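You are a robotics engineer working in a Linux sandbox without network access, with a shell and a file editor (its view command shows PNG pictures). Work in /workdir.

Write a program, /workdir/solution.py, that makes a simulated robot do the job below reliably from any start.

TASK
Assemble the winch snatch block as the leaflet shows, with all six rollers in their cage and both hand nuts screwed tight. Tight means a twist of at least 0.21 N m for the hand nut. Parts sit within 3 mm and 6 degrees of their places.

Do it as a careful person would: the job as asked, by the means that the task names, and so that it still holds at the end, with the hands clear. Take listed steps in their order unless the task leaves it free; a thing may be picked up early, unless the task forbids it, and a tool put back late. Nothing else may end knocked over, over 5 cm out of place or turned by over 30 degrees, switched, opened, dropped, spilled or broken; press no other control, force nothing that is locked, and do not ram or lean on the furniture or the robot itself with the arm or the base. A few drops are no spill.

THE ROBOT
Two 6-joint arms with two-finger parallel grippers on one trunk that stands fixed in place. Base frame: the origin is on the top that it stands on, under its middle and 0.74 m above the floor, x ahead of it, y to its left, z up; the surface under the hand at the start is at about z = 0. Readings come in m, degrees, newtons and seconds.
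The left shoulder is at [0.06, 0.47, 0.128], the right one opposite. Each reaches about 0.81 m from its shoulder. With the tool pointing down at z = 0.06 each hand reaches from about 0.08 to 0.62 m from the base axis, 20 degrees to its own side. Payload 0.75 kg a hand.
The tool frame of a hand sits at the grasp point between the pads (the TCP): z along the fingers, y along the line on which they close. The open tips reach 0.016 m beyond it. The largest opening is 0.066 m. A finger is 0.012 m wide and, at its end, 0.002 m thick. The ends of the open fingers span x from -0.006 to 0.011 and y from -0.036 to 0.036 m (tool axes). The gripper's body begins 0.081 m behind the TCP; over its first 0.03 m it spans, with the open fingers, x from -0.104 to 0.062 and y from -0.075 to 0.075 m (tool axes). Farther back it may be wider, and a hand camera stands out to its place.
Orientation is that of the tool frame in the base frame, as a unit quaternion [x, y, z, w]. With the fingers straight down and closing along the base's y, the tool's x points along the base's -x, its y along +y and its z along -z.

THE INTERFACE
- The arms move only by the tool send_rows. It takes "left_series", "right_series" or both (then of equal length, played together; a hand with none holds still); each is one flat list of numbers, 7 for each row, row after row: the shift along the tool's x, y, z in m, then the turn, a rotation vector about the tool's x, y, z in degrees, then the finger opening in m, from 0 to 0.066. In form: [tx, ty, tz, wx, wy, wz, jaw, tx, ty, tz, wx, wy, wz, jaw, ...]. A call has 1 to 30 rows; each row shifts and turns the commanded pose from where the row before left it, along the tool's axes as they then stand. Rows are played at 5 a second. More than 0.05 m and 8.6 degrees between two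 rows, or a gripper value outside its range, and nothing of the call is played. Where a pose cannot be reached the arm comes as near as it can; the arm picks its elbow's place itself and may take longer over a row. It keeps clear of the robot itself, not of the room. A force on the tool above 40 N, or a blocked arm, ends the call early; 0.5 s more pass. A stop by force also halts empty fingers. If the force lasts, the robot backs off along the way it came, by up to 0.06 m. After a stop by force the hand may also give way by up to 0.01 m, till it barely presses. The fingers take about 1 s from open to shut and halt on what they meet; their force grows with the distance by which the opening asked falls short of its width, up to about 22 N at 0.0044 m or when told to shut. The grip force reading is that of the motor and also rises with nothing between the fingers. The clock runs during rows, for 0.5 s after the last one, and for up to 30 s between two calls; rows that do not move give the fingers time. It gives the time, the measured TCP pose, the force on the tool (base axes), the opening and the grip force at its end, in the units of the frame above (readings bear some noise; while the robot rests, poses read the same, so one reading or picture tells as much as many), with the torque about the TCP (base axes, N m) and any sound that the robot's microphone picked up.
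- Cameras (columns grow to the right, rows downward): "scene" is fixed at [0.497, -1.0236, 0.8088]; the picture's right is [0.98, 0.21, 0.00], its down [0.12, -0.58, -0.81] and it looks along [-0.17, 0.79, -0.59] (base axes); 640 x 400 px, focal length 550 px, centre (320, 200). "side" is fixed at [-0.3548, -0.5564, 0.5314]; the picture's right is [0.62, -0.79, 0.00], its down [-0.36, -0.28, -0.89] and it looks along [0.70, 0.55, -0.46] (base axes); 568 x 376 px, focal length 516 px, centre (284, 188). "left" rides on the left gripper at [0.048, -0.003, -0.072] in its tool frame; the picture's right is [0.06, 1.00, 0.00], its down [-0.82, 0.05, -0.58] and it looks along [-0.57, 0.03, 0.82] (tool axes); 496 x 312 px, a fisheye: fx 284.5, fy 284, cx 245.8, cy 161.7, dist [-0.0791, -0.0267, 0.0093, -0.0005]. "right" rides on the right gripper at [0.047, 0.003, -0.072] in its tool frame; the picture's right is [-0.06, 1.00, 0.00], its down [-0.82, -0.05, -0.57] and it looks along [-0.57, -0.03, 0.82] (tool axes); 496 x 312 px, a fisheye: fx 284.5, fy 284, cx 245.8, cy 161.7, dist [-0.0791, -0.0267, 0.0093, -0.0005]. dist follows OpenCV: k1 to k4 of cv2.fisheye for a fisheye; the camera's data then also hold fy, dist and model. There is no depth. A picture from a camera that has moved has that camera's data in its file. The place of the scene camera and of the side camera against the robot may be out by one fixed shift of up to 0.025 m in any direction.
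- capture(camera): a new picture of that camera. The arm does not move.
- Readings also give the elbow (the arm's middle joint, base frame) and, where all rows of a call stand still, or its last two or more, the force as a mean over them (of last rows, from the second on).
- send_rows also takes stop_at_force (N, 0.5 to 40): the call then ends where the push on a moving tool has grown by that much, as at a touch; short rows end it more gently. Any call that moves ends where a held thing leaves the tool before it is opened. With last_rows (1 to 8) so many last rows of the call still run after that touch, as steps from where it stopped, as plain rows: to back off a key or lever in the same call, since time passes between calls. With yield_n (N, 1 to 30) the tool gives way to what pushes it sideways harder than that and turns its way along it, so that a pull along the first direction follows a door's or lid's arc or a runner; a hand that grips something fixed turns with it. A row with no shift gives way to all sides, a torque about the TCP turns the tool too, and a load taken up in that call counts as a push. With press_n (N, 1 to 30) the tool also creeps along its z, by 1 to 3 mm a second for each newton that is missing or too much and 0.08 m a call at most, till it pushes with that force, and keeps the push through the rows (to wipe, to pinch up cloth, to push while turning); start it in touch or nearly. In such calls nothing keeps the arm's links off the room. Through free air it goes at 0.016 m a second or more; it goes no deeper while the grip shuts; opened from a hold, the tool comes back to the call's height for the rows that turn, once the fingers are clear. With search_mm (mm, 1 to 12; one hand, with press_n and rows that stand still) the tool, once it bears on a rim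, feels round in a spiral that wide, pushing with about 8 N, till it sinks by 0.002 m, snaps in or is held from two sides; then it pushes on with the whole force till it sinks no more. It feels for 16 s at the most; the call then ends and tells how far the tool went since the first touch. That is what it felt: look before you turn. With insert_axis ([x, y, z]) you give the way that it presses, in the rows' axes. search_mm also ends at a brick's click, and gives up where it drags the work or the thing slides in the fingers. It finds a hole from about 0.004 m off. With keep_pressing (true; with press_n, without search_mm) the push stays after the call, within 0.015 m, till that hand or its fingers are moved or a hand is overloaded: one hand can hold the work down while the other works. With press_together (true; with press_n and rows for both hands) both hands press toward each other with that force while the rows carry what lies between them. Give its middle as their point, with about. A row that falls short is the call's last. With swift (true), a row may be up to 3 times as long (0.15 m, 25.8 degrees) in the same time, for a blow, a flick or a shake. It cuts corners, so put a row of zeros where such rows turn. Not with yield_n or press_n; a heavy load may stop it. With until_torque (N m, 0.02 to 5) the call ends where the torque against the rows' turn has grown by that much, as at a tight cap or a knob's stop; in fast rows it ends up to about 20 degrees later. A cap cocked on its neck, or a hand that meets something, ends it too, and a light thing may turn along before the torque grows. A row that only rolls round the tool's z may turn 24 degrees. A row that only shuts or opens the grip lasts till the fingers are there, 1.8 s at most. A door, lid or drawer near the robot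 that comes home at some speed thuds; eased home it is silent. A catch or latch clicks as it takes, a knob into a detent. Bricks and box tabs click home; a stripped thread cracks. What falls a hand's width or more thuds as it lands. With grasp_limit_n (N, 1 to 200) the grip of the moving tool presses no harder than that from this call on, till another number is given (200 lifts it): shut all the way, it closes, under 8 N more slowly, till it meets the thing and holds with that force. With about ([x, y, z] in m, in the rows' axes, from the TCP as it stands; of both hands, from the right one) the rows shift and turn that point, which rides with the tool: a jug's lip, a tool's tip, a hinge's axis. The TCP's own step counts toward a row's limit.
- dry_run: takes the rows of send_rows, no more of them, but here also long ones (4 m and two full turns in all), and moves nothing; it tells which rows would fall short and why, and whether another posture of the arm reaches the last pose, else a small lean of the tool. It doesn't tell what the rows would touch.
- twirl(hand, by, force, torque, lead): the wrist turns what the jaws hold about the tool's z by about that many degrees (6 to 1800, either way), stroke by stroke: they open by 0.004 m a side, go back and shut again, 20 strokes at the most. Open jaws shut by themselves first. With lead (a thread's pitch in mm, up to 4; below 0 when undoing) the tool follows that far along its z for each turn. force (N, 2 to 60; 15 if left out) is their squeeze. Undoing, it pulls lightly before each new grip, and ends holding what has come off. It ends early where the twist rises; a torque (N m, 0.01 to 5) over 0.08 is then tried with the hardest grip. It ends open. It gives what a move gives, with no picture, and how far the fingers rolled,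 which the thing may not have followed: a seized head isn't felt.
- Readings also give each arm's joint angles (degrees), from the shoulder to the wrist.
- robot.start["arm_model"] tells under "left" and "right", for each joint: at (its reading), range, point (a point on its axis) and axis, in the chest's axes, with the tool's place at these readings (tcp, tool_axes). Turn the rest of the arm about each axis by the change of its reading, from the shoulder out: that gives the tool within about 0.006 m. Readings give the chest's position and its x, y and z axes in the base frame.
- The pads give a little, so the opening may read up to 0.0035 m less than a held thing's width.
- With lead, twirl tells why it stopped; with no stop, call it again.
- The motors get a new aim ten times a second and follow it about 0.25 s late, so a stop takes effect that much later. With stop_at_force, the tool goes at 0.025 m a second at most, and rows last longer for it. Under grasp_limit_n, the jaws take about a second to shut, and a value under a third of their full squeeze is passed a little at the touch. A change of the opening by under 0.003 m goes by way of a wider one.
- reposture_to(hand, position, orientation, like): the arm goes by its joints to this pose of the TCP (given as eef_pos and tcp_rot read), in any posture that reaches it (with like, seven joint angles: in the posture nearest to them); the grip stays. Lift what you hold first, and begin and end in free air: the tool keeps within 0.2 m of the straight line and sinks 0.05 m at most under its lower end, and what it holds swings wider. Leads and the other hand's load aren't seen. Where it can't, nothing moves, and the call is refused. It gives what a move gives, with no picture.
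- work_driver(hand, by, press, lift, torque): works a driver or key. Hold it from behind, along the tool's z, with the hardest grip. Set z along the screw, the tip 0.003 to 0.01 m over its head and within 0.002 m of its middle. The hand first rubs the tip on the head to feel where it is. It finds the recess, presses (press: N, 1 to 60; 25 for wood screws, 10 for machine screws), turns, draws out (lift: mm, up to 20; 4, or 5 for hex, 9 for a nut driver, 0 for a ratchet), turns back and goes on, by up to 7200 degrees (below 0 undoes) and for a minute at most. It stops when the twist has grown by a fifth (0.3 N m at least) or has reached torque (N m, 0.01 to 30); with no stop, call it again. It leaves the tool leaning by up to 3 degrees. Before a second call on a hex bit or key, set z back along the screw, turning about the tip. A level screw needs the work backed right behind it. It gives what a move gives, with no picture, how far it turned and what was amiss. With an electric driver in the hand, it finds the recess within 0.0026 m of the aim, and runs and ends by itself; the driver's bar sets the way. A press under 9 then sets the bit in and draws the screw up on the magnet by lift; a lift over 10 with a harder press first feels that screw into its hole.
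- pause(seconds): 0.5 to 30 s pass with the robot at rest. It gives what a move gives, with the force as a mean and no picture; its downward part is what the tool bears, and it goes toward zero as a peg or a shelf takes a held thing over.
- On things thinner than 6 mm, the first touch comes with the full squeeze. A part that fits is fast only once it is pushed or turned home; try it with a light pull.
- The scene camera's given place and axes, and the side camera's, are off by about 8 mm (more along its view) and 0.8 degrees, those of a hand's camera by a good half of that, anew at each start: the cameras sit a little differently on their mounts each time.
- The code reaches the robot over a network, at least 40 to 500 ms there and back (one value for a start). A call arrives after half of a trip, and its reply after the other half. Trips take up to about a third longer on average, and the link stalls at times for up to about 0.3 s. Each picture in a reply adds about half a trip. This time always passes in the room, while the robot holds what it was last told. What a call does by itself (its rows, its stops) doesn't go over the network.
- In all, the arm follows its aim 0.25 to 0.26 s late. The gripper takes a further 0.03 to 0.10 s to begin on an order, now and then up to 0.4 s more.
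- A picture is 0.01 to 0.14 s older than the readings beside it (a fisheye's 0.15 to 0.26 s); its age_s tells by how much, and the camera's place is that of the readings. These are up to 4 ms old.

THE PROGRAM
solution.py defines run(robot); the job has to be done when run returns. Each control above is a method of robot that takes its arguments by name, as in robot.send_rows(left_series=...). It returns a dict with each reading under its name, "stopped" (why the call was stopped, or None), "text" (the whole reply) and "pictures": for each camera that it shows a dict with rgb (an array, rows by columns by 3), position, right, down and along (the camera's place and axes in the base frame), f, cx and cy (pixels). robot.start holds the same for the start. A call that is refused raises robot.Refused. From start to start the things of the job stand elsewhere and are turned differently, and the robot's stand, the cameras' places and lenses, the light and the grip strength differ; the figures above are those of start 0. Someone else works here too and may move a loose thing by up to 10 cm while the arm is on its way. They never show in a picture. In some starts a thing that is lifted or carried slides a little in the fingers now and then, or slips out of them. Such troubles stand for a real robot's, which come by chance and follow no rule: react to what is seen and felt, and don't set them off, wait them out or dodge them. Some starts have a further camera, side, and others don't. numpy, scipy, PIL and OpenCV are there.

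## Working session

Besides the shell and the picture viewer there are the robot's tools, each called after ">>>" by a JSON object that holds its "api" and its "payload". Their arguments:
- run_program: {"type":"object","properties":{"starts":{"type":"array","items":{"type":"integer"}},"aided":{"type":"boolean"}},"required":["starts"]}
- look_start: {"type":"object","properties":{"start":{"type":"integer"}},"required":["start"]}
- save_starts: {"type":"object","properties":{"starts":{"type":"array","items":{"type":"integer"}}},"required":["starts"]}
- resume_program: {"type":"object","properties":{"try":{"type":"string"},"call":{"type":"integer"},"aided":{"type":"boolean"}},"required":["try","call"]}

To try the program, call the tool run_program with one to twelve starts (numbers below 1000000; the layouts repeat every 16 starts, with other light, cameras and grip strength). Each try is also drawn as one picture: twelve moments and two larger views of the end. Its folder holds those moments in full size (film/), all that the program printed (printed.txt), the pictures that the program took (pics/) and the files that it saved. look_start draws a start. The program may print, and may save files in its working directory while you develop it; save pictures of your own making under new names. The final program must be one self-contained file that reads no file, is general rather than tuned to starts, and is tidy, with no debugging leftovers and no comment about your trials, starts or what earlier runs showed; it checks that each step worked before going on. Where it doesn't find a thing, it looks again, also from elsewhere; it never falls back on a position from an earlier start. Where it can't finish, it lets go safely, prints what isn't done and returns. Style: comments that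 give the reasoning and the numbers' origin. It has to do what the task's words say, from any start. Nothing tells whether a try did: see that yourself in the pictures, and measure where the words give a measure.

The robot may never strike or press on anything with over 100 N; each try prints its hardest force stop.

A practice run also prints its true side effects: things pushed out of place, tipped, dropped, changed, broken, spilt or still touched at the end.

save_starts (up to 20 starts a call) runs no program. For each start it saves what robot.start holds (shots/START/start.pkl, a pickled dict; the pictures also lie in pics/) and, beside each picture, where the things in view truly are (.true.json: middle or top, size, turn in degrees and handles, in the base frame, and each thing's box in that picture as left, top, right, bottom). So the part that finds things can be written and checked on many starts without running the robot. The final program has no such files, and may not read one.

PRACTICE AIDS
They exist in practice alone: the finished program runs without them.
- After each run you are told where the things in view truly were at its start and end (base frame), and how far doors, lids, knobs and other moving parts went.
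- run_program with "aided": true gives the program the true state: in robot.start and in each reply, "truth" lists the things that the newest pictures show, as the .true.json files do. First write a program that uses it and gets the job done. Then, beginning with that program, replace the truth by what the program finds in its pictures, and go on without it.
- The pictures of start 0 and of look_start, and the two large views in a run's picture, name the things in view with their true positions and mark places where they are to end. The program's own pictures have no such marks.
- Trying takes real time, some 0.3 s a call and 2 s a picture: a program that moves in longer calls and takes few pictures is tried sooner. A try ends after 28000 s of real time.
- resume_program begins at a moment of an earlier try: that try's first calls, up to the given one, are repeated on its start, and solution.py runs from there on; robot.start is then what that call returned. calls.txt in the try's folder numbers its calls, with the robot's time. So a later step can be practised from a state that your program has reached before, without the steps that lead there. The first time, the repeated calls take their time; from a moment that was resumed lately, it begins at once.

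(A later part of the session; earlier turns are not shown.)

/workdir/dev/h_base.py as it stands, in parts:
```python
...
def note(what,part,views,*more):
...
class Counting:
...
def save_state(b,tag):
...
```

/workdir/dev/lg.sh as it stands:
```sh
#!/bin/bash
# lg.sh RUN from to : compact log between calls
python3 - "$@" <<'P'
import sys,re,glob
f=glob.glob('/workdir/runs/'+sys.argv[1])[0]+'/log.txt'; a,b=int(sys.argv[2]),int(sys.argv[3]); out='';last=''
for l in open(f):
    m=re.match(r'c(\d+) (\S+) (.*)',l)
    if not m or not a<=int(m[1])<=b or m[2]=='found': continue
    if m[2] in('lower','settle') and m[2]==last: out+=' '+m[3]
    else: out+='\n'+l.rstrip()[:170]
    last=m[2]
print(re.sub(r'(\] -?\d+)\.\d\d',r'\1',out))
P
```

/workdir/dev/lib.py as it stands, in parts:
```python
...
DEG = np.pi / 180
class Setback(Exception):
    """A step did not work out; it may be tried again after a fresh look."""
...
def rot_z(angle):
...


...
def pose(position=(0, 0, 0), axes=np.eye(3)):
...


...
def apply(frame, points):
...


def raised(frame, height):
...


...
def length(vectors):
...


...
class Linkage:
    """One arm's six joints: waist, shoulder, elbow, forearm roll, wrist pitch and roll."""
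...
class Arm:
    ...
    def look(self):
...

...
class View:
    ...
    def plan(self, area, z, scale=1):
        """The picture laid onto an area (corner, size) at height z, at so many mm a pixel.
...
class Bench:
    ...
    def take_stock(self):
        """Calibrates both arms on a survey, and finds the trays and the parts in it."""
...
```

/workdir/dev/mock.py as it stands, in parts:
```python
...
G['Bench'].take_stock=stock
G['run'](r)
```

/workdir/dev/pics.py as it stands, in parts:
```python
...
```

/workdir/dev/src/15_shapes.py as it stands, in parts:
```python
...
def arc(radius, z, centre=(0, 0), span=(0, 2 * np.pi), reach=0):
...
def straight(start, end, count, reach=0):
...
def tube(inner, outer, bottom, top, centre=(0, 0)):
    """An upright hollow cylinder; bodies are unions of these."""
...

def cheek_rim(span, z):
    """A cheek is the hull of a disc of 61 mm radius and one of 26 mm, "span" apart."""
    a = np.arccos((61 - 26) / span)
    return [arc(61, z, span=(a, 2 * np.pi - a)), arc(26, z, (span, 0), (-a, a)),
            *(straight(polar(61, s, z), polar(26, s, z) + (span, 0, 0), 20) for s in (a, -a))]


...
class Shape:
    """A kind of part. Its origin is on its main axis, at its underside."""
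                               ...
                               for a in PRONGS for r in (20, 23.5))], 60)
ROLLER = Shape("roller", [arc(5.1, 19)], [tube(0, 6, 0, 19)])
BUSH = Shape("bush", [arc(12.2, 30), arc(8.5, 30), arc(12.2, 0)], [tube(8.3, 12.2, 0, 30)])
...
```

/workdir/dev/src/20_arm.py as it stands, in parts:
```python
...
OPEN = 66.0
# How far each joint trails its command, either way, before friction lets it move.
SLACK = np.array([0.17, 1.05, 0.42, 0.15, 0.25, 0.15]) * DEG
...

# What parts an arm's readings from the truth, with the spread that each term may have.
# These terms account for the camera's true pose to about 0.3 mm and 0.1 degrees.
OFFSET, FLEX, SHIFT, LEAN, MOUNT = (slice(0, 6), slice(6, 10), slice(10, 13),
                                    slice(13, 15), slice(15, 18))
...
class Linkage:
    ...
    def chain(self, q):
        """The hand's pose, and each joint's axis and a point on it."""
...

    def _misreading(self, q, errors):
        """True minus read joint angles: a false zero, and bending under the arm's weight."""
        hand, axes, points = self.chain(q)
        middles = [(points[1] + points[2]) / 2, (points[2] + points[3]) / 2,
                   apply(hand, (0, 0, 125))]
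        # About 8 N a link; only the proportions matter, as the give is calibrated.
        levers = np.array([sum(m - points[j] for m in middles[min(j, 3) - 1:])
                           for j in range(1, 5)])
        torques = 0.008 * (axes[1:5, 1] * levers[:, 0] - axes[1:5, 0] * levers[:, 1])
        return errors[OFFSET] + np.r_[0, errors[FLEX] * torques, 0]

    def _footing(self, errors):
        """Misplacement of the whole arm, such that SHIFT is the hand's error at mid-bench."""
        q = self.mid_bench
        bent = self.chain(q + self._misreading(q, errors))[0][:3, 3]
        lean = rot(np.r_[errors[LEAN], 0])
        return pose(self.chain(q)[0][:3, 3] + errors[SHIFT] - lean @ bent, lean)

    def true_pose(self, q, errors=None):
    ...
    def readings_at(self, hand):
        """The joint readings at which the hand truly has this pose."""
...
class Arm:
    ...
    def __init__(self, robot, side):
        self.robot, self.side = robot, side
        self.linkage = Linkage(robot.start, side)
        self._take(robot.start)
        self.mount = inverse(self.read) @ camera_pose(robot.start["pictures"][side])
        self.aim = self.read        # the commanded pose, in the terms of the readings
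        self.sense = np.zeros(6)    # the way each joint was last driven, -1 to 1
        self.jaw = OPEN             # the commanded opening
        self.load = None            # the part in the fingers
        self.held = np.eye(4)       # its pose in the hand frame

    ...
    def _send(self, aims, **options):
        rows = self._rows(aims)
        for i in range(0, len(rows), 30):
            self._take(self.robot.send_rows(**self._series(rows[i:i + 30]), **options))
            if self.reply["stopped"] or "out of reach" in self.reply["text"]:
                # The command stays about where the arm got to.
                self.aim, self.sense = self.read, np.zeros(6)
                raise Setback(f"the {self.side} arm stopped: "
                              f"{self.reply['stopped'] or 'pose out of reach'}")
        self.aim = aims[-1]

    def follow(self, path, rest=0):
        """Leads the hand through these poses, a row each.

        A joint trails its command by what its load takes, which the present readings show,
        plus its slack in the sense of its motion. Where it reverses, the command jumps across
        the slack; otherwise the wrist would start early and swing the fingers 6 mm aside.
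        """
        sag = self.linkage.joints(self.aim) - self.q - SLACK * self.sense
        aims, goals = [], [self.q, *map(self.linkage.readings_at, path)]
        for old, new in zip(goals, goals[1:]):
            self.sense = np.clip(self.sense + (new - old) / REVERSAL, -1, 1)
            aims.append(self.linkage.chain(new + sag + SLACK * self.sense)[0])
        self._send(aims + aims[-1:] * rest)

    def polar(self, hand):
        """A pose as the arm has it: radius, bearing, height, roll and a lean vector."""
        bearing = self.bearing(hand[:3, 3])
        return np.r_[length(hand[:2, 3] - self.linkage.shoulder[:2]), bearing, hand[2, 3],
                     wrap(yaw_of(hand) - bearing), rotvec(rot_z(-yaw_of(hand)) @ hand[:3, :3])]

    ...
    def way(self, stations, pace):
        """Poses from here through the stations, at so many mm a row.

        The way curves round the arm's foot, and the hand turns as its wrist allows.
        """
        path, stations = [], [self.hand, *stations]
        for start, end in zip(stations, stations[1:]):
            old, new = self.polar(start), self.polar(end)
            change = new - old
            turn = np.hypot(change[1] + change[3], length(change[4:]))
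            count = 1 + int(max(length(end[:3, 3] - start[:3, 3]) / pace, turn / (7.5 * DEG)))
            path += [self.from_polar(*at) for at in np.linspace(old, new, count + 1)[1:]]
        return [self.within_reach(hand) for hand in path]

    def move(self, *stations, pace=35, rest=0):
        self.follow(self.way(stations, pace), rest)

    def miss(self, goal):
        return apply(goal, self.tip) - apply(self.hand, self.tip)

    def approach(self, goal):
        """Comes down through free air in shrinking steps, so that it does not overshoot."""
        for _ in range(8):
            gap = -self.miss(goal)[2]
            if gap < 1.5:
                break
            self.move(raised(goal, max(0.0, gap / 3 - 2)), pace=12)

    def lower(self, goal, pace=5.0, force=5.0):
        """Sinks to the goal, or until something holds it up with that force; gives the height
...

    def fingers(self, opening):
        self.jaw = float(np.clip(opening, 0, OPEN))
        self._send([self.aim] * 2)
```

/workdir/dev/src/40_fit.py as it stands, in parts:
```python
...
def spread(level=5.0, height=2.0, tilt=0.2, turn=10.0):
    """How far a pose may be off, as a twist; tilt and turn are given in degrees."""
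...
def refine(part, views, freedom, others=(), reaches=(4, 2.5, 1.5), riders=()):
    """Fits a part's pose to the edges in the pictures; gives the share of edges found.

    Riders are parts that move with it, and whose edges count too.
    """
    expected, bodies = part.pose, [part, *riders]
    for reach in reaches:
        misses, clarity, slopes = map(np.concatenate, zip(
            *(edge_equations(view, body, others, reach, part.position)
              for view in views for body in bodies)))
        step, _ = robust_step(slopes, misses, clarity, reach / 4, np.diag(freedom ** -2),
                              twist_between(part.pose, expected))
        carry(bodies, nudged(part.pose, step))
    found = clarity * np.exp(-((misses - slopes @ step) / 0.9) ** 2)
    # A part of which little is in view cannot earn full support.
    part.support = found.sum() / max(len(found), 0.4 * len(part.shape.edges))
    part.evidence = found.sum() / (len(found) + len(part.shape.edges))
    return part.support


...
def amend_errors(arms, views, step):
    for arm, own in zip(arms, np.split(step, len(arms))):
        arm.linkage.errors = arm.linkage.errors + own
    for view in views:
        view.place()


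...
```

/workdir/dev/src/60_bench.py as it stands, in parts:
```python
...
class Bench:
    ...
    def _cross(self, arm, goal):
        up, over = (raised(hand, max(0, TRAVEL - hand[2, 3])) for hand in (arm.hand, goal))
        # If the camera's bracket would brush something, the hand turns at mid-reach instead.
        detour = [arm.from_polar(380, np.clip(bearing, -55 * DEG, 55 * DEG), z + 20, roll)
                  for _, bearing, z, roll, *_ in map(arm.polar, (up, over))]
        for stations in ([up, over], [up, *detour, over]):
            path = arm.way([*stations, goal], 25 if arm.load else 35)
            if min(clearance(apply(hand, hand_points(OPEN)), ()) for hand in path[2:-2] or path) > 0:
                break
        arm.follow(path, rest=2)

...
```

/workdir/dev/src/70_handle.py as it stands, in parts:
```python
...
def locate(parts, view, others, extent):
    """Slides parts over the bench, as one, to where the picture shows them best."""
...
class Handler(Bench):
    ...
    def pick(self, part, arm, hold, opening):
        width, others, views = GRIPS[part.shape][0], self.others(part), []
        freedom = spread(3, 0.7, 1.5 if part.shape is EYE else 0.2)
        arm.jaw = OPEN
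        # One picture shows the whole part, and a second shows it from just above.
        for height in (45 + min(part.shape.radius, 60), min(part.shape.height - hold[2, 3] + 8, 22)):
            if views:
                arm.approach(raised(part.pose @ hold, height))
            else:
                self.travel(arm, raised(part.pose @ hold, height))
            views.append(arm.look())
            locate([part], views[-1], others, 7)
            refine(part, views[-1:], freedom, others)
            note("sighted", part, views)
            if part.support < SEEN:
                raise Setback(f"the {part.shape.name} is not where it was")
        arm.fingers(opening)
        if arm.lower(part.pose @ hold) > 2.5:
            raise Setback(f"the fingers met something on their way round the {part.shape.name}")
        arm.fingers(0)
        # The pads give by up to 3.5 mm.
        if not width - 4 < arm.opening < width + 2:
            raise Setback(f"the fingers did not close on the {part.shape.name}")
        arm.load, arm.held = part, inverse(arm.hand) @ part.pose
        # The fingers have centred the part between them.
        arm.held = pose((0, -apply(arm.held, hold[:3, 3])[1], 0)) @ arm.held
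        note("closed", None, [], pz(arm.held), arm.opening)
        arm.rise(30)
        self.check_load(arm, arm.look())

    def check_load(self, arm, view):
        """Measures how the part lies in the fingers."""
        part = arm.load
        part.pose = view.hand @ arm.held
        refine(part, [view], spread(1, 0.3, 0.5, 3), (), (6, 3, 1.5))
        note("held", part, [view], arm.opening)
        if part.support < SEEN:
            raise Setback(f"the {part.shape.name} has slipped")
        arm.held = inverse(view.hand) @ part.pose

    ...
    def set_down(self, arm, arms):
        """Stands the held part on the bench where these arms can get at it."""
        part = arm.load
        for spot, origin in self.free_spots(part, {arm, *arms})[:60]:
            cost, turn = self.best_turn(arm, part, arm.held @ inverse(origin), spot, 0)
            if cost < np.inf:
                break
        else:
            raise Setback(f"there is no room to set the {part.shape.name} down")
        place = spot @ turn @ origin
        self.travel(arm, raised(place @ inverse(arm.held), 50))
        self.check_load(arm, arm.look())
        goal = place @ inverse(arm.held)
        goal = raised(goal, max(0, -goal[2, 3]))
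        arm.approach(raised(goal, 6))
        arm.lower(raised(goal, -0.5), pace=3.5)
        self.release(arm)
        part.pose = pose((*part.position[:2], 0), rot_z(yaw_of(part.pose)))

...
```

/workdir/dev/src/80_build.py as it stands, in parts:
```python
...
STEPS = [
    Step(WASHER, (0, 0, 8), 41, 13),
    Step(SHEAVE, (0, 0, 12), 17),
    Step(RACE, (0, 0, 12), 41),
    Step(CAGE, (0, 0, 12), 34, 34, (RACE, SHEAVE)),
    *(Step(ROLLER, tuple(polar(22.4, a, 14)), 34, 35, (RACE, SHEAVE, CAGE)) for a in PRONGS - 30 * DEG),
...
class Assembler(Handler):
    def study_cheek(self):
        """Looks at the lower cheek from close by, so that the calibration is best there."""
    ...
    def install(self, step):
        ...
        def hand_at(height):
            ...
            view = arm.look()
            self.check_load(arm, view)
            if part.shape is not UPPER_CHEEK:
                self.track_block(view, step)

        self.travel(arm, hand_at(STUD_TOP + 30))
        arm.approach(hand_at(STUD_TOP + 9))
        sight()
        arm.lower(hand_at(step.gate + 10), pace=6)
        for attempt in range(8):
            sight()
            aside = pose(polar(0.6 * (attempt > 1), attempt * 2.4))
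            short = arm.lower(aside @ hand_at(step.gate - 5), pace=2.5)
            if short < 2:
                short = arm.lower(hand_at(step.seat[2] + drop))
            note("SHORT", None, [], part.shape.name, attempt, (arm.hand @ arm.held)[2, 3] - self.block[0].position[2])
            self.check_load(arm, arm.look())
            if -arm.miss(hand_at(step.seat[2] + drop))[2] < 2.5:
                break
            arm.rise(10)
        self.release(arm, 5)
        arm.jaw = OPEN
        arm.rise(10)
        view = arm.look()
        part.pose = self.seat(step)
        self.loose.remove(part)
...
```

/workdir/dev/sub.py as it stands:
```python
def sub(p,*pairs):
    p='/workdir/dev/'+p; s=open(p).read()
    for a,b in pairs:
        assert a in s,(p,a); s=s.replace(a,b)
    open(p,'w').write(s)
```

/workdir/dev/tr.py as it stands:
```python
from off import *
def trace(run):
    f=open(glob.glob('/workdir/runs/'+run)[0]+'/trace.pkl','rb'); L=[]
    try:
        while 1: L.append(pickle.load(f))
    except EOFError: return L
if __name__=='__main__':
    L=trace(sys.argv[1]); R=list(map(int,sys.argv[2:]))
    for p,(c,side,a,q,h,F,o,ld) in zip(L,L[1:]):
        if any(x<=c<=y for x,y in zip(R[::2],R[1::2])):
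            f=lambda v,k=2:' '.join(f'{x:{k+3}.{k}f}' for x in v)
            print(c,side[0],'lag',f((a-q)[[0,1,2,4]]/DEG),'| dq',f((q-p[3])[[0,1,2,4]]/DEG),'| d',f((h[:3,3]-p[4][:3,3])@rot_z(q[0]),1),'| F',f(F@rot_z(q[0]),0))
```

```bash
cd /workdir && cp dev/src/20_arm.py dev/arm_sense_old.py && cat > /tmp/e.py <<'E'
from sub import sub
import re
s=open('/workdir/dev/src/20_arm.py').read()
def between(a,b): i=s.index(a); return s[i:s.index(b,i)]
sub('src/20_arm.py',
(between("# How far each joint trails","# What parts an arm"),'''# How far each joint trails its command, either way, before friction lets it move. These are
# three quarters of what was measured, as too much would make a joint jump when it reverses.
SLACK = np.array([0.12, 0.4, 0.3, 0.1, 0.1, 0.1]) * DEG
# A joint counts as reversed in full once it has to go back by twice this.
REVERSAL = np.array([0.03, 0.07, 0.06, 0.05, 0.05, 0.05]) * DEG

'''),
(between("    def _misreading","    def _footing"),'''    def _weight_torques(self, q):
        """The torques in N m on the four middle joints, at about 8 N a link."""
        hand, axes, points = self.chain(q)
        middles = [(points[1] + points[2]) / 2, (points[2] + points[3]) / 2,
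                   apply(hand, (0, 0, 125))]
        levers = np.array([sum(m - points[j] for m in middles[min(j, 3) - 1:])
                           for j in range(1, 5)])
        return 0.008 * (axes[1:5, 1] * levers[:, 0] - axes[1:5, 0] * levers[:, 1])

    def lag(self, q, sense):
        """How far the joints trail their command when they are driven in this sense.

        The shoulder also sags, and rubs harder, with its load; a fit over the whole reach.
        """
        load = self._weight_torques(q)[0]
        return SLACK * sense + np.eye(6)[1] * (1.0 - (0.235 - 0.075 * sense[1]) * load) * DEG

    def _misreading(self, q, errors):
        """True minus read joint angles: a false zero, and bending under the arm's weight."""
        return errors[OFFSET] + np.r_[0, errors[FLEX] * self._weight_torques(q), 0]

'''),
("        self.sense = np.zeros(6)    # the way","        self.plan = self.hand       # the true pose that this command is meant to give\n        self.lead = np.zeros(2)     # how far aside of a goal the plan has to lie to hit it\n        self.sense = np.zeros(6)    # the way"),
("self.aim, self.sense = self.read, np.zeros(6)","self.aim, self.plan = self.read, self.hand"),
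(between("        A joint trails its command by what","    def polar"),'''        Where a joint reverses, its command jumps across the slack. Otherwise the wrist would
        start before the shoulder, and swing the fingers some 6 mm aside.
        """
        aims, goals = [], [self.linkage.readings_at(hand) for hand in (self.plan, *path)]
        for old, new in zip(goals, goals[1:]):
            self.sense = np.clip(self.sense + (new - old) / REVERSAL, -1, 1)
            aims.append(self.linkage.chain(new + self.linkage.lag(new, self.sense))[0])
        self.plan = path[-1]
        self._send(aims + aims[-1:] * rest)

'''),
("path, stations = [], [self.hand, *stations]","path, stations = [], [self.plan, *stations]"),
(between("    def move(self","    def miss"),""),
(between("    def approach","    def fingers"),'''    def lower(self, goal, pace=4.0, free=0.0):
        """Sinks to the goal, or until something holds it up; gives the height that is left.

        Each step takes up a share of the sideways miss. Within "free" mm from the start
        nothing is in the way, so the steps are long there. The arm is a spring of about
        1 N a mm, so 5 mm of command that it does not follow make a gentle touch.
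        """
        gap, behind = -self.miss(goal)[2], 0.0
        wary = max(gap - free, 0)
        while gap > 0.6 and behind < 5 and (behind < 1 or self.push < 11):
            step = max(np.clip(gap, 1, pace), 0.65 * (gap - wary))
            end = pose((*self.lead, self.plan[2, 3] - goal[2, 3] - step)) @ goal
            self.follow(self.way([end], max(2.0, step / 4)))
            miss = self.miss(goal)
            self.lead = np.clip(self.lead + 0.6 * miss[:2], -6, 6)
            gap, behind = -miss[2], max(0.0, behind + step - 1.5 * (gap + miss[2]))
            note("lower", None, [], miss @ rot_z(self.q[0]), self.push)
        return gap

    def approach(self, goal):
        if self.lower(raised(goal, 0.6), free=np.inf) > 5:
            raise Setback(f"something is in the {self.side} hand's way")

    def rise(self, height):
        """Goes straight up, gently at first while the joints reverse."""
        height += self.hand[2, 3] - self.plan[2, 3]
        self.follow(self.way([raised(self.plan, z) for z in (2, 5, 10) if z < height]
                             + [raised(self.plan, height)], 12))

'''))
sub('src/60_bench.py',("for hand in (arm.hand, goal))","for hand in (arm.plan, goal))"),("        arm.follow(path, rest=2)","        arm.lead = np.zeros(2)\n        arm.follow(path, rest=2)"))
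sub('src/40_fit.py',("        arm.linkage.errors = arm.linkage.errors + own\n","        planned = arm.linkage.readings_at(arm.plan)\n        arm.linkage.errors = arm.linkage.errors + own\n        arm.plan = arm.linkage.true_pose(planned)\n"))
E
./py /tmp/e.py; ./py dev/pics.py 012_start1 0 1 74 75 54 68 69 61; cp v/a.png v/b.png;  ./py dev/pics.py 012_start6 400 3 41 42 43 44
```

```text
(no output)
```

View /workdir/v/b.png

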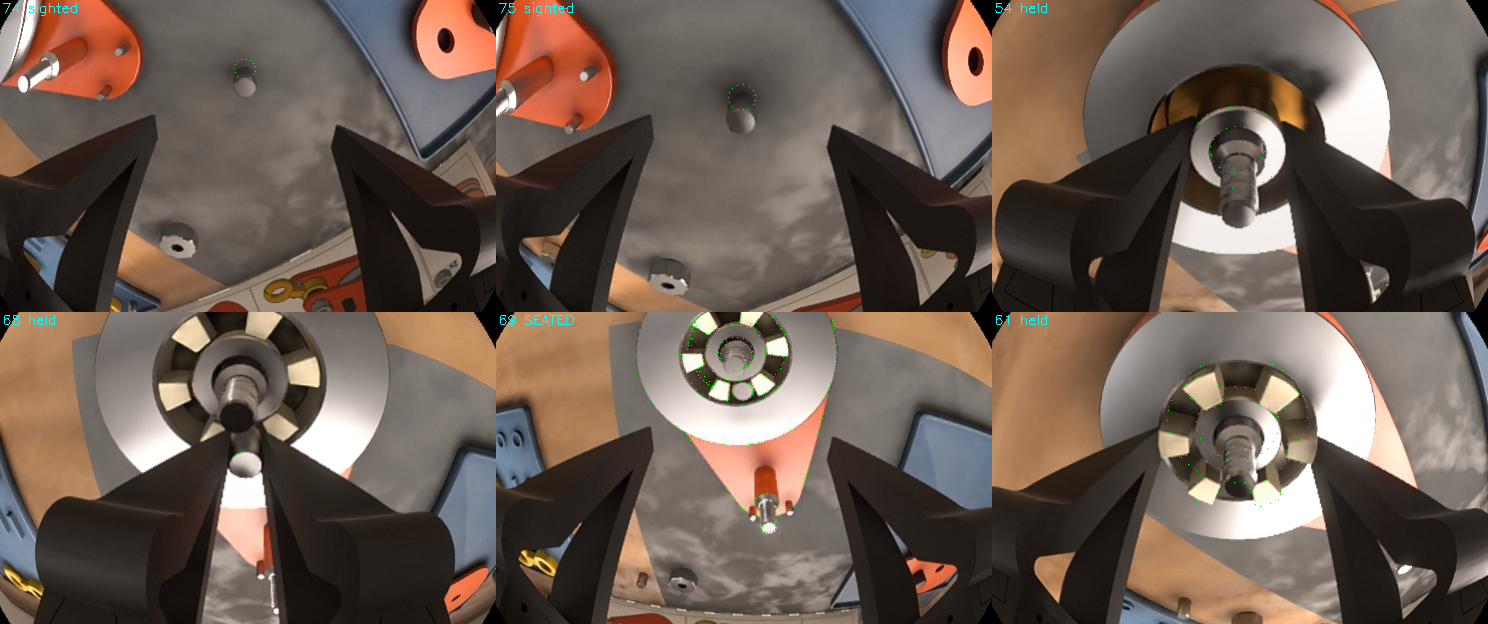

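View /workdir/v/a.png

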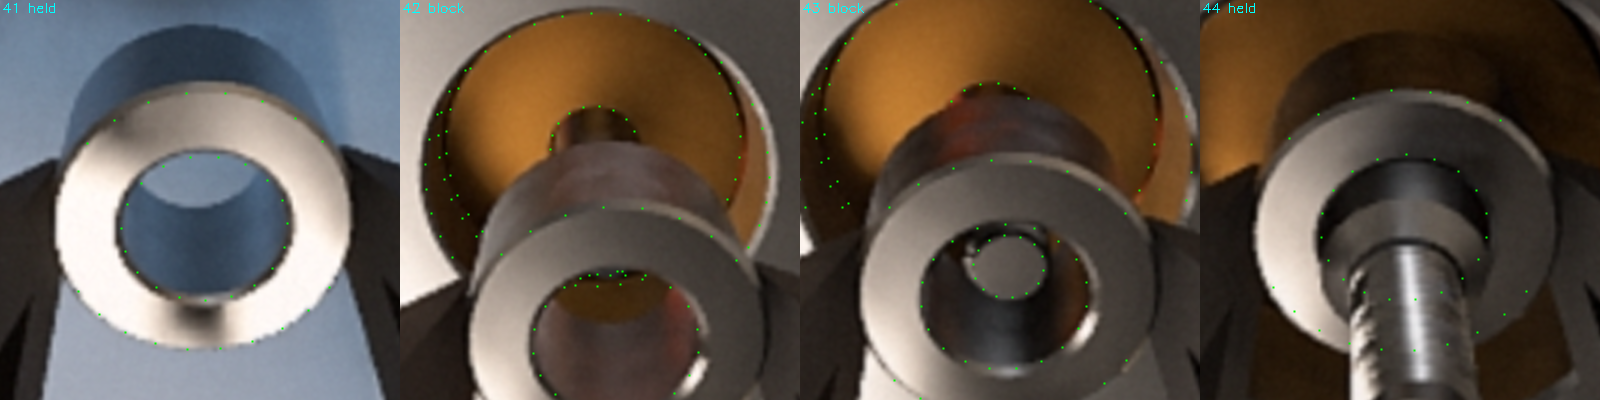

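```bash
cd /workdir && cat > /tmp/e.py <<'E'
from sub import sub
sub('src/40_fit.py',("    found = clarity * np.exp(-((misses - slopes @ step) / 0.9) ** 2)\n",
"    # An edge is found to within 0.8 pixels, and chamfers blur its place by 0.3 mm.\n    leeway = np.hypot(0.8, 0.3 * length(slopes[:, :3]))\n    found = clarity * np.exp(-((misses - slopes @ step) / leeway) ** 2)\n"))
sub('src/15_shapes.py',('ROLLER = Shape("roller", [arc(5.1, 19)], [tube(0, 6, 0, 19)])',
'ROLLER = Shape("roller", [arc(5.1, 19), *flanks(6, 19)], [tube(0, 6, 0, 19)], top_view=[arc(5.1, 19)])'),
("def cheek_rim(",'''def flanks(radius, height):
    """The sides and the foot of an upright cylinder."""
    return [arc(radius, 0.5)[::2],
            *(straight((0, 0, 1), (0, 0, height - 1), 3, side * radius) for side in (-1, 1))]


def cheek_rim('''))
sub('src/70_handle.py',("refine(part, [view], spread(1, 0.3, 0.5, 3), (), (6, 3, 1.5))","refine(part, [view], spread(1, 0.3, 0.5, 3), self.block, (6, 3, 2))"),
("locate([part], views[-1], others, 7)","locate([part], views[-1], others, 5 / len(views))"),
("        arm.approach(raised(goal, 6))\n        arm.lower(raised(goal, -0.5), pace=3.5)\n","        arm.lower(raised(goal, -6), pace=3.5, free=42)\n"),
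("        arm.rise(30)\n","        arm.rise(25)\n"))
sub('src/80_build.py',("        arm.lower(hand_at(step.gate + 10), pace=6)","        arm.lower(hand_at(step.gate + 10), pace=8)"),
("            self.check_load(arm, arm.look())\n",""))
E
./py /tmp/e.py; cat > dev/h_asm.py <<'E'
def main(robot):
    pickle.dump(robot.start,open('start.pkl','wb'))
    b=Assembler(Counting(robot)); b.take_stock()
    for p in b.trays+b.loose: note('found',p,[],p.evidence)
    save_state(b,'stock')
    b.study_cheek(); save_state(b,'s0')
    for i,step in enumerate(STEPS):
        if i in (6,7,8,9): continue
        b.install(step); save_state(b,f's{i+1}')
E
dev/build.sh h_base.py h_asm.py; ./py dev/mock.py 009_start0 2; tail -3 /tmp/mock/log.txt | cut -c1-150
```

```text
HARNESS CAUGHT sol.Setback: something is in the right hand's way
  File "/workdir/solution.py", line 553, in approach
    raise Setback(f"something is in the {self.side} hand's way")
sol.Setback: something is in the right hand's way
```

```bash
cd /workdir && sed -i "s/^G\['run'\](r)/G['Linkage'].lag=lambda s,q,sense:0\nG['run'](r)/" dev/mock.py && ./py dev/mock.py 009_start0 2; tail -3 /tmp/mock/log.txt | cut -c1-150
```

```text
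c509 block v79 lower cheek s0.70 [307.8 121.4 0.0][0.0 0.0 -100.0] 
c509 SEATED v79 upper cheek s0.70 [307.8 121.4 38.0][-0.0 -0.0 -100.0] [0.0 0.0 38.0][0.0 -0.0 -0.0]
c509 STATE s14 cpu 19
```

>>> {"api": "run_program", "payload": {"starts": [1,2,3,6]}}

```text
start 1: the program ran to its end; ended at 364 s after 216 calls; force stops 0; side effects: block race is still touched; picture: runs/015_start1/film.png
truly, at the start (base frame, m): lower cheek middle [0.242, 0.11, 0.031], turned 14.0 degrees; thrust washer middle [0.333, -0.133, 0.014], turned -90.0 degrees; thrust washer middle [0.333, -0.211, 0.014], turned -90.0 degrees; inner race middle [0.625, -0.188, 0.011], turned 90.0 degrees; rope sheave middle [0.3, 0.401, 0.015], turned -91.0 degrees; roller cage middle [0.445, 0.144, 0.01], turned -150.0 degrees; steel roller middle [0.493, -0.127, 0.014], turned -105.0 degrees; steel roller middle [0.404, -0.247, 0.014], turned 69.0 degrees; steel roller middle [0.179, -0.279, 0.01], turned 33.0 degrees; steel roller middle [0.456, -0.004, 0.01], turned -126.0 degrees; steel roller middle [0.303, -0.057, 0.01], turned -43.0 degrees; steel roller middle [0.187, -0.369, 0.01], turned 76.0 degrees; spacer bush middle [0.628, -0.258, 0.015], turned 166.0 degrees; anchor eye middle [0.469, -0.206, 0.012], turned -90.0 degrees; upper cheek middle [0.434, 0.357, 0.024], turned -91.0 degrees; hand nut middle [0.442, 0.048, 0.009], turned 16.0 degrees
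truly, at the end (base frame, m): lower cheek middle [0.242, 0.11, 0.031], turned 14.0 degrees; thrust washer middle [0.333, -0.133, 0.014], turned -90.0 degrees; thrust washer middle [0.205, 0.1, 0.01], turned -61.0 degrees; inner race middle [0.205, 0.1, 0.091], turned -106.0 degrees; rope sheave middle [0.205, 0.1, 0.023], turned -136.0 degrees; roller cage middle [0.445, 0.144, 0.01], turned -150.0 degrees; steel roller middle [0.493, -0.127, 0.014], turned -105.0 degrees; steel roller middle [0.404, -0.247, 0.014], turned 69.0 degrees; steel roller middle [0.179, -0.279, 0.01], turned 33.0 degrees; steel roller middle [0.456, -0.004, 0.01], turned -126.0 degrees; steel roller middle [0.303, -0.057, 0.01], turned -43.0 degrees; steel roller middle [0.187, -0.369, 0.01], turned 76.0 degrees; spacer bush middle [0.628, -0.258, 0.015], turned 166.0 degrees; anchor eye middle [0.469, -0.206, 0.012], turned -90.0 degrees; upper cheek middle [0.434, 0.357, 0.024], turned -91.0 degrees; hand nut middle [0.442, 0.048, 0.009], turned 16.0 degrees
HARNESS CAUGHT <run_path>.Setback: something is in the left hand's way

start 2: the program ran to its end; ended at 376 s after 172 calls; force stops 0; side effects: none; picture: runs/015_start2/film.png
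truly, at the start (base frame, m): lower cheek middle [0.301, 0.083, 0.031], turned -100.0 degrees; thrust washer middle [0.333, -0.133, 0.014], turned -90.0 degrees; thrust washer middle [0.333, -0.211, 0.014], turned -90.0 degrees; inner race middle [0.43, -0.034, 0.011], turned 90.0 degrees; rope sheave middle [0.291, 0.385, 0.015], turned -89.0 degrees; roller cage middle [0.451, 0.102, 0.01], turned 83.0 degrees; steel roller middle [0.574, -0.237, 0.01], turned -124.0 degrees; steel roller middle [0.485, -0.301, 0.014], turned -4.0 degrees; steel roller middle [0.197, -0.131, 0.01], turned 97.0 degrees; steel roller middle [0.181, 0.055, 0.01], turned 176.0 degrees; steel roller middle [0.228, -0.157, 0.01], turned -6.0 degrees; steel roller middle [0.326, -0.379, 0.01], turned 169.0 degrees; spacer bush middle [0.418, 0.177, 0.015], turned 161.0 degrees; anchor eye middle [0.469, -0.206, 0.012], turned -90.0 degrees; upper cheek middle [0.504, 0.371, 0.024], turned -1.0 degrees; hand nut middle [0.176, -0.276, 0.009], turned -124.0 degrees
truly, at the end (base frame, m): lower cheek middle [0.301, 0.083, 0.031], turned -100.0 degrees; thrust washer middle [0.333, -0.133, 0.014], turned -90.0 degrees; thrust washer middle [0.307, 0.122, 0.01], turned -39.0 degrees; inner race middle [0.43, -0.034, 0.011], turned 90.0 degrees; rope sheave middle [0.307, 0.122, 0.023], turned -114.0 degrees; roller cage middle [0.451, 0.102, 0.01], turned 83.0 degrees; steel roller middle [0.574, -0.237, 0.01], turned -124.0 degrees; steel roller middle [0.485, -0.301, 0.014], turned -4.0 degrees; steel roller middle [0.197, -0.131, 0.01], turned 97.0 degrees; steel roller middle [0.181, 0.055, 0.01], turned 176.0 degrees; steel roller middle [0.228, -0.157, 0.01], turned -6.0 degrees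; steel roller middle [0.326, -0.379, 0.01], turned 169.0 degrees; spacer bush middle [0.418, 0.177, 0.015], turned 161.0 degrees; anchor eye middle [0.469, -0.206, 0.012], turned -90.0 degrees; upper cheek middle [0.504, 0.371, 0.024], turned -1.0 degrees; hand nut middle [0.176, -0.276, 0.009], turned -124.0 degrees
HARNESS CAUGHT <run_path>.Setback: the fingers met something on their way round the inner race

start 3: the program ran to its end; ended at 310 s after 170 calls; force stops 0; side effects: none; picture: runs/015_start3/film.png
truly, at the start (base frame, m): lower cheek middle [0.335, 0.09, 0.031], turned -91.0 degrees; thrust washer middle [0.333, -0.133, 0.014], turned -90.0 degrees; thrust washer middle [0.333, -0.211, 0.014], turned -90.0 degrees; inner race middle [0.478, -0.018, 0.011], turned -174.0 degrees; rope sheave middle [0.297, 0.342, 0.015], turned -89.0 degrees; roller cage middle [0.213, 0.106, 0.01], turned -101.0 degrees; steel roller middle [0.445, 0.106, 0.01], turned 69.0 degrees; steel roller middle [0.462, -0.311, 0.014], turned -32.0 degrees; steel roller middle [0.224, -0.013, 0.01], turned 63.0 degrees; steel roller middle [0.33, -0.286, 0.014], turned 121.0 degrees; steel roller middle [0.324, -0.315, 0.014], turned -41.0 degrees; steel roller middle [0.192, -0.092, 0.01], turned -38.0 degrees; spacer bush middle [0.467, -0.1, 0.019], turned -101.0 degrees; anchor eye middle [0.457, -0.191, 0.012], turned -136.0 degrees; upper cheek middle [0.429, 0.366, 0.024], turned -89.0 degrees; hand nut middle [0.471, 0.061, 0.009], turned 110.0 degrees
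truly, at the end (base frame, m): lower cheek middle [0.335, 0.09, 0.031], turned -91.0 degrees; thrust washer middle [0.336, 0.129, 0.01], turned -40.0 degrees; thrust washer middle [0.333, -0.211, 0.014], turned -90.0 degrees; inner race middle [0.434, 0.015, 0.011], turned -163.0 degrees; rope sheave middle [0.336, 0.128, 0.023], turned -120.0 degrees; roller cage middle [0.213, 0.106, 0.01], turned -101.0 degrees; steel roller middle [0.445, 0.106, 0.01], turned 69.0 degrees; steel roller middle [0.462, -0.311, 0.014], turned -32.0 degrees; steel roller middle [0.224, -0.013, 0.01], turned 63.0 degrees; steel roller middle [0.33, -0.286, 0.014], turned 121.0 degrees; steel roller middle [0.324, -0.315, 0.014], turned -41.0 degrees; steel roller middle [0.192, -0.092, 0.01], turned -38.0 degrees; spacer bush middle [0.467, -0.1, 0.019], turned -101.0 degrees; anchor eye middle [0.457, -0.191, 0.012], turned -136.0 degrees; upper cheek middle [0.429, 0.366, 0.024], turned -89.0 degrees; hand nut middle [0.471, 0.061, 0.009], turned 110.0 degrees
HARNESS CAUGHT <run_path>.Setback: the inner race is not where it was

start 6: the program ran to its end; ended at 786 s after 494 calls; force stops 0; side effects: none; picture: runs/015_start6/film.png
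truly, at the start (base frame, m): lower cheek middle [0.243, 0.03, 0.031], turned 7.0 degrees; thrust washer middle [0.333, -0.133, 0.014], turned -90.0 degrees; thrust washer middle [0.333, -0.211, 0.014], turned -90.0 degrees; inner race middle [0.316, -0.284, 0.015], turned 149.0 degrees; rope sheave middle [0.303, 0.397, 0.015], turned -90.0 degrees; roller cage middle [0.179, 0.202, 0.01], turned 78.0 degrees; steel roller middle [0.471, -0.02, 0.01], turned 91.0 degrees; steel roller middle [0.404, -0.217, 0.014], turned -159.0 degrees; steel roller middle [0.405, -0.156, 0.014], turned -94.0 degrees; steel roller middle [0.176, -0.104, 0.01], turned 25.0 degrees; steel roller middle [0.309, -0.376, 0.01], turned 30.0 degrees; steel roller middle [0.18, -0.248, 0.01], turned 55.0 degrees; spacer bush middle [0.466, 0.135, 0.015], turned 67.0 degrees; anchor eye middle [0.469, -0.206, 0.012], turned -90.0 degrees; upper cheek middle [0.437, 0.354, 0.024], turned -90.0 degrees; hand nut middle [0.417, 0.028, 0.009], turned -165.0 degrees
truly, at the end (base frame, m): lower cheek middle [0.243, 0.03, 0.031], turned 7.0 degrees; thrust washer middle [0.205, 0.026, 0.036], turned -53.0 degrees; thrust washer middle [0.204, 0.025, 0.01], turned -68.0 degrees; inner race middle [0.204, 0.025, 0.023], turned -173.0 degrees; rope sheave middle [0.204, 0.025, 0.023], turned -144.0 degrees; roller cage middle [0.204, 0.025, 0.022], turned 64.0 degrees; steel roller middle [0.226, 0.026, 0.024], turned 57.0 degrees; steel roller middle [0.404, -0.217, 0.014], turned -159.0 degrees; steel roller middle [0.214, 0.045, 0.024], turned -73.0 degrees; steel roller middle [0.176, -0.104, 0.01], turned 25.0 degrees; steel roller middle [0.309, -0.376, 0.01], turned 30.0 degrees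; steel roller middle [0.18, -0.248, 0.01], turned 55.0 degrees; spacer bush middle [0.299, 0.036, 0.023], turned 71.0 degrees; anchor eye middle [0.106, -0.149, 0.008], turned -120.0 degrees; upper cheek middle [0.437, 0.354, 0.024], turned -90.0 degrees; hand nut middle [0.417, 0.028, 0.009], turned -165.0 degrees
HARNESS CAUGHT <run_path>.Setback: there is no way to grip the eye
```

```bash
cd /workdir; dev/lg.sh 015_start6 53 500 | grep -vE "guide|STATE| block |sighted|closed|held" | cut -c1-330 | head -60; ./py dev/tr.py 015_start1 212 216;  ./py dev/tr.py 015_start2 162 172
```

```text
c53 cheek v24 lower cheek s0.89 [204.9 23.0 0.0][0.1 0.2 6.9]
c53 cheek v24 lower cheek s0.89 [205.1 23.3 -0.1][0.0 0.0 7.0]
c53 fetch washer s0.89 [335.0 -212.8 11.8][-0.0 -0.0 -0.0] right 3.73
c57 lower [0.3 -1.3 -20.4] 5 [-0.6 -0.3 -6.9] 6 [-0.8 -0.3 -2.9] 4 [0.2 -0.2 0.0] 5
c63 lower [-0.5 -0.2 -10.6] 5 [0.2 0.1 -6.3] 5 [0.8 0.3 -2.7] 4 [-0.0 0.2 0.1] 4
c71 lower [-1.5 1.8 -9.3] 4 [-0.7 -0.4 -2.6] 4 [0.2 -0.5 0.2] 3
c75 lower [0.6 -0.2 -13.5] 3 [-0.5 0.2 -6.8] 3 [-0.2 0.5 0.6] 4
c79 lower [1.3 0.4 -8.6] 3 [1.2 0.4 -6.3] -1 [-0.4 0.3 -5.2] 1 [-0.4 0.0 -3.4] 5 [-0.4 -0.2 -1.7] 6 [-0.3 -0.2 0.4] 4 [-0.3 -0.2 -16.7] 3 [-0.5 0.1 -12.7] 3 [-0.4 -0.0 -9.3] 3 [-0.3 0.2 -4.9] 4 [1.0 -0.2 -0.2] 3
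c89 SHORT washer 0 15.97
c93 SEATED v30 washer s0.88 [204.7 22.7 8.3][0.1 -0.4 7.2] [-0.2 -0.7 8.4][0.1 -0.5 0.0]
c93 fetch sheave s0.67 [301.3 395.2 3.5][0.0 -0.0 0.0] left 3.40
c97 lower [-0.7 -1.0 -30.5] 4 [0.8 0.3 -10.2] 6 [-0.8 0.4 -2.9] 6 [-0.4 0.3 -0.1] 5
c103 lower [-0.4 0.8 -15.7] 5 [0.1 0.4 -12.0] 6 [0.3 -0.2 -8.0] 6 [0.9 -0.0 -4.0] 5 [-0.3 -0.2 0.5] 6
c112 lower [0.1 -0.8 -10.6] 2 [0.3 -0.8 -2.8] 1 [0.9 -0.8 -0.0] 2
c116 lower [1.4 -0.1 -38.3] 0 [-0.8 0.1 -30.7] 2 [-0.6 0.4 -22.5] 1 [0.6 0.2 -14.7] 1 [-0.1 0.0 -5.8] 1 [-0.1 -0.4 -1.0] 1 [-0.3 -0.7 0.4] 1
c124 lower [-0.4 -0.3 -12.6] 2 [0.7 -0.4 -9.5] 2 [0.9 -0.0 -6.9] 1 [0.6 0.0 -4.3] 0 [0.0 -0.1 -1.8] 0 [-0.5 -0.0 -1.3] 5 [-0.4 -0.1 -0.9] 9 [-0.4 -0.1 -0.8] 13 [-0.5 -0.0 -1.7] 16
c132 SHORT sheave 0 12.75
c136 SEATED v36 sheave s0.77 [205.6 22.9 12.3][-0.5 0.0 7.3] [0.1 -0.2 12.4][-0.5 0.1 0.0]
c136 fetch inner race s0.76 [318.6 -285.9 3.6][-0.0 0.0 -0.0] right 3.35
c140 lower [-1.0 -1.3 -16.3] 4 [0.5 -0.7 -5.4] 4 [0.1 -0.7 -1.1] 5 [-0.2 -0.1 0.7] 5
c146 lower [-0.3 0.4 -16.8] 5 [0.3 0.3 -12.5] 5 [-0.4 0.2 -8.4] 4 [-0.3 -0.5 -5.3] 5 [-0.2 -0.4 -1.0] 5 [0.0 -0.2 0.9] 4
c156 lower [-1.1 0.2 -11.5] 4 [-0.1 0.2 -3.5] 3 [-0.0 0.2 -0.5] 3
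c160 lower [-1.3 1.0 -14.4] 4 [-0.8 0.6 -7.0] 4 [0.4 -0.2 0.6] 4
c164 lower [0.6 -0.3 -10.1] 3 [0.8 -0.3 -8.6] 3 [1.3 -0.1 -5.7] 1 [-0.6 0.2 -3.1] 1 [-1.1 1.1 -2.0] 1 [-0.4 0.7 0.8] 1 [-0.2 0.0 -20.0] 1 [-0.2 0.3 -16.7] 2 [-0.4 -0.0 -13.9] 4 [-1.0 -0.2 -9.9] 4 [-0.3 -0.0 -5.9] 3 [-0.3 0.2 -3.5] 4 [-0.0 0.4 -1.8] 9 [-0.0 0.5 -1.6] 12
c177 SHORT inner race 0 12.60
c181 SEATED v42 inner race s0.62 [204.5 22.6 11.9][0.3 -0.2 7.3] [-0.1 -0.6 12.0][0.2 -0.2 0.0]
c181 fetch cage s0.68 [179.0 200.1 -0.3][0.0 0.1 18.4] left 3.47
c185 lower [-0.5 -1.8 -21.7] 5 [0.4 -0.6 -8.0] 5 [0.1 -0.3 -2.6] 5 [-0.2 0.1 0.7] 5
c191 lower [-0.5 0.2 -11.0] 5 [0.5 0.2 -7.6] 5 [0.7 -0.0 -3.1] 4 [-0.5 -0.0 0.1] 5
c199 lower [-0.3 -1.5 -10.2] 3 [0.7 -0.6 -3.6] 4 [-0.6 -0.5 0.5] 4
c203 lower [0.4 0.9 -20.1] 4 [-0.3 0.8 -12.7] 4 [-0.1 -0.2 -4.6] 5 [0.1 -0.2 0.5] 4
c208 lower [0.6 -0.3 -10.4] 1 [1.0 -0.2 -8.5] 4 [0.3 -0.3 -5.4] 3 [0.1 -0.3 -4.1] 2 [-1.1 0.0 -3.1] 4 [-1.0 -0.4 0.0] 4 [-0.3 -0.1 -3.4] 3 [0.4 -0.2 0.2] 4
c215 SHORT cage 0 22.07
c219 SEATED v48 cage s0.74 [205.0 23.5 12.4][0.2 0.2 6.4] [0.1 -0.2 12.5][0.2 0.1 -0.3]
c219 ferry roller s0.70 [471.9 -20.9 0.2][-0.0 0.0 0.0] right 4.91
c223 lower [-2.0 -1.1 -11.9] 4 [-0.7 -0.8 -4.2] 0 [0.2 0.1 1.0] -0
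c228 lower [0.2 0.9 -13.0] 1 [0.5 -0.4 -8.6] -1 [0.1 -0.6 -7.3] 3 [-1.4 0.2 -4.4] 3 [-0.5 0.3 3.1] 0
c238 lower [-1.2 2.1 -32.7] 5 [-1.4 1.4 -22.7] 5 [-0.2 0.4 -19.2] 4 [0.3 0.3 -15.3] 4 [-0.3 -0.9 -11.9] 5 [-0.5 0.1 -9.6] 5 [-0.4 -0.1 -6.5] 4 [-1.1 0.2 -5.2] 10 [-2.1 0.4 -4.8] 13
c248 fetch roller s0.73 [140.7 -38.0 0.0][0.0 0.0 0.1] right 3.76
c251 lower [-2.5 0.7 -12.6] 4 [-0.8 0.8 -4.7] 4 [1.0 0.8 -0.5] 4
c256 lower [0.9 0.2 -13.0] 4 [0.4 -0.3 -8.7] 4 [-0.7 -0.3 -4.8] 4 [-1.2 -0.2 -1.4] 4 [-0.2 -0.2 0.5] 4
c265 lower [-2.6 0.3 -12.3] 4 [-0.5 1.3 -2.2] 3 [0.1 0.7 0.7] 2
c269 lower [-0.2 -0.8 -21.2] 4 [-0.4 -0.8 -12.7] 5 [-0.8 -0.3 -7.2] 5 [0.4 0.3 1.3] 5
c274 lower [0.5 0.4 -12.0] 5 [0.7 0.4 -8.2] 3 [-0.5 0.7 -6.7] 3 [-1.0 0.1 -4.3] 5 [0.1 0.1 -1.5] 5 [1.1 -0.2 2.0] 4 [1.1 -0.3 -1.1] -0 [-0.6 -0.1 0.1] -1
c281 SHORT roller 0 25.38
c285 SEATED v58 roller s0.61 [227.0 24.0 13.7][0.3 -0.1 6.4] [22.1 -1.9 13.8][0.2 -0.2 -0.8]
c285 fetch roller s0.68 [406.5 -157.3 4.7][0.0 0.0 -0.2] right 3.47
c288 lower [-2.1 -0.7 -14.3] 4 [-0.1 -0.6 -4.8] 4 [-1.1 -0.8 -0.5] 4
c293 lower [0.2 -0.7 -13.2] 4 [0.3 -0.3 -10.3] 4 [-0.4 -0.0 -5.8] 4 [0.2 -0.1 -2.4] 5 [0.2 -0.2 0.0] 4
c302 lower [-2.5 -0.4 -6.9] 5 [0.0 -0.4 0.0] 1
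c305 lower [-1.0 -0.2 -23.3] 4 [0.8 0.0 -13.8] 4 [-0.6 0.2 -10.0] 4 [-0.8 0.5 -1.6] 4 [0.7 0.3 0.6] 0
c311 lower [0.1 0.4 -10.9] 1 [-0.2 0.1 -8.9] 4 [-0.9 0.2 -7.6] 4 [-1.0 0.1 -6.7] 4 [0.4 0.1 0.9] 3 [0.5 -0.3 -0.3] 2
c316 SHORT roller 0 27.22
c320 SEATED v64 roller s0.50 [214.5 43.5 14.0][-0.0 0.1 4.9] [12.0 18.8 14.1][-0.0 0.1 -2.5]
c320 fetch washer s0.84 [334.5 -134.7 11.7][0.0 -0.0 -0.0] right 3.73
c323 lower [-1.9 -2.0 -23.8] 4 [-0.4 -0.6 -7.4] 4 [-0.0 -0.6 -2.9] 3 [0.4 -0.0 0.2] 4
c329 lower [0.2 0.4 -9.8] 5 [0.3 0.3 -5.3] 4 [-0.8 -0.0 -1.9] 4 [-0.9 0.1 0.1] 3
c337 lower [-2.1 -0.8 -10.3] 4 [-0.2 -0.8 -1.0] 2 [-0.2 -0.5 1.2] 3
c341 lower [0.6 0.6 -14.2] 1 [-1.1 0.4 -7.7] 3 [-0.1 0.4 -0.1] 4
212 l lag  0.07 -1.72 -0.39 -0.17 | dq  0.07 -1.68 -2.09  4.27 | d -1.1  0.3 24.7 | F  -0  -0  -8
214 l lag  0.12 -0.31  0.39 -0.42 | dq  8.55 -21.15 20.85  0.93 | d -90.5 75.6 62.9 | F   9  -1   2
215 l lag  0.11  0.27  0.86 -0.86 | dq -0.04  0.03  0.67 -1.32 | d  1.3 -0.3 -3.6 | F   3   0   3
216 l lag -0.06  0.76  0.85 -0.98 | dq -0.14  0.00  0.86 -1.23 | d -0.2 -0.9 -4.3 | F   2   1   4
162 l lag -0.80 -1.51  1.01 -0.48 | dq 60.56 -28.13 12.77 14.97 | d 97.1 373.2 121.3 | F   7  -1   1
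163 r lag  0.27 -1.26  3.55 -2.38 | dq 47.28 60.80 -68.82  6.16 | d -337.6 -387.5 -123.8 | F  -9   0   1
165 r lag  0.20 -0.64  1.72 -1.29 | dq  0.07  3.41 -0.93 -0.79 | d  2.3  0.3 -29.4 | F -26  -0  -4
166 r lag  0.18 -2.68  1.66 -1.11 | dq  0.08 -0.45  3.23 -2.64 | d -1.2  0.6 -12.4 | F  27   0   1
167 r lag  0.19 -1.60  0.97 -0.47 | dq  0.00 -0.26  1.23 -1.22 | d  0.3  0.1 -3.8 | F  23  -1   2
169 r lag  0.17 -1.75  1.41 -1.13 | dq  0.03  0.15 -0.45  0.66 | d -1.0  0.4  0.9 | F -13  -0  -4
170 r lag  0.09 -0.24  1.06 -1.13 | dq -0.01  0.26  0.41 -0.41 | d -0.5 -0.1 -4.7 | F -18  -1  -0
171 r lag -0.04 -0.08  0.73 -0.85 | dq  0.02  0.43 -0.66 -0.49 | d  3.7 -0.0 -1.0 | F  -9  -1   1
172 r lag -0.08 -2.56  2.61 -1.81 | dq -0.06 -0.01  0.12 -0.11 | d -0.0 -0.6 -0.5 | F  16   1   2
```

```bash
cd /workdir
./py dev/pics.py 015_start6 300 2 SEATED
```

```text
(no output)
```

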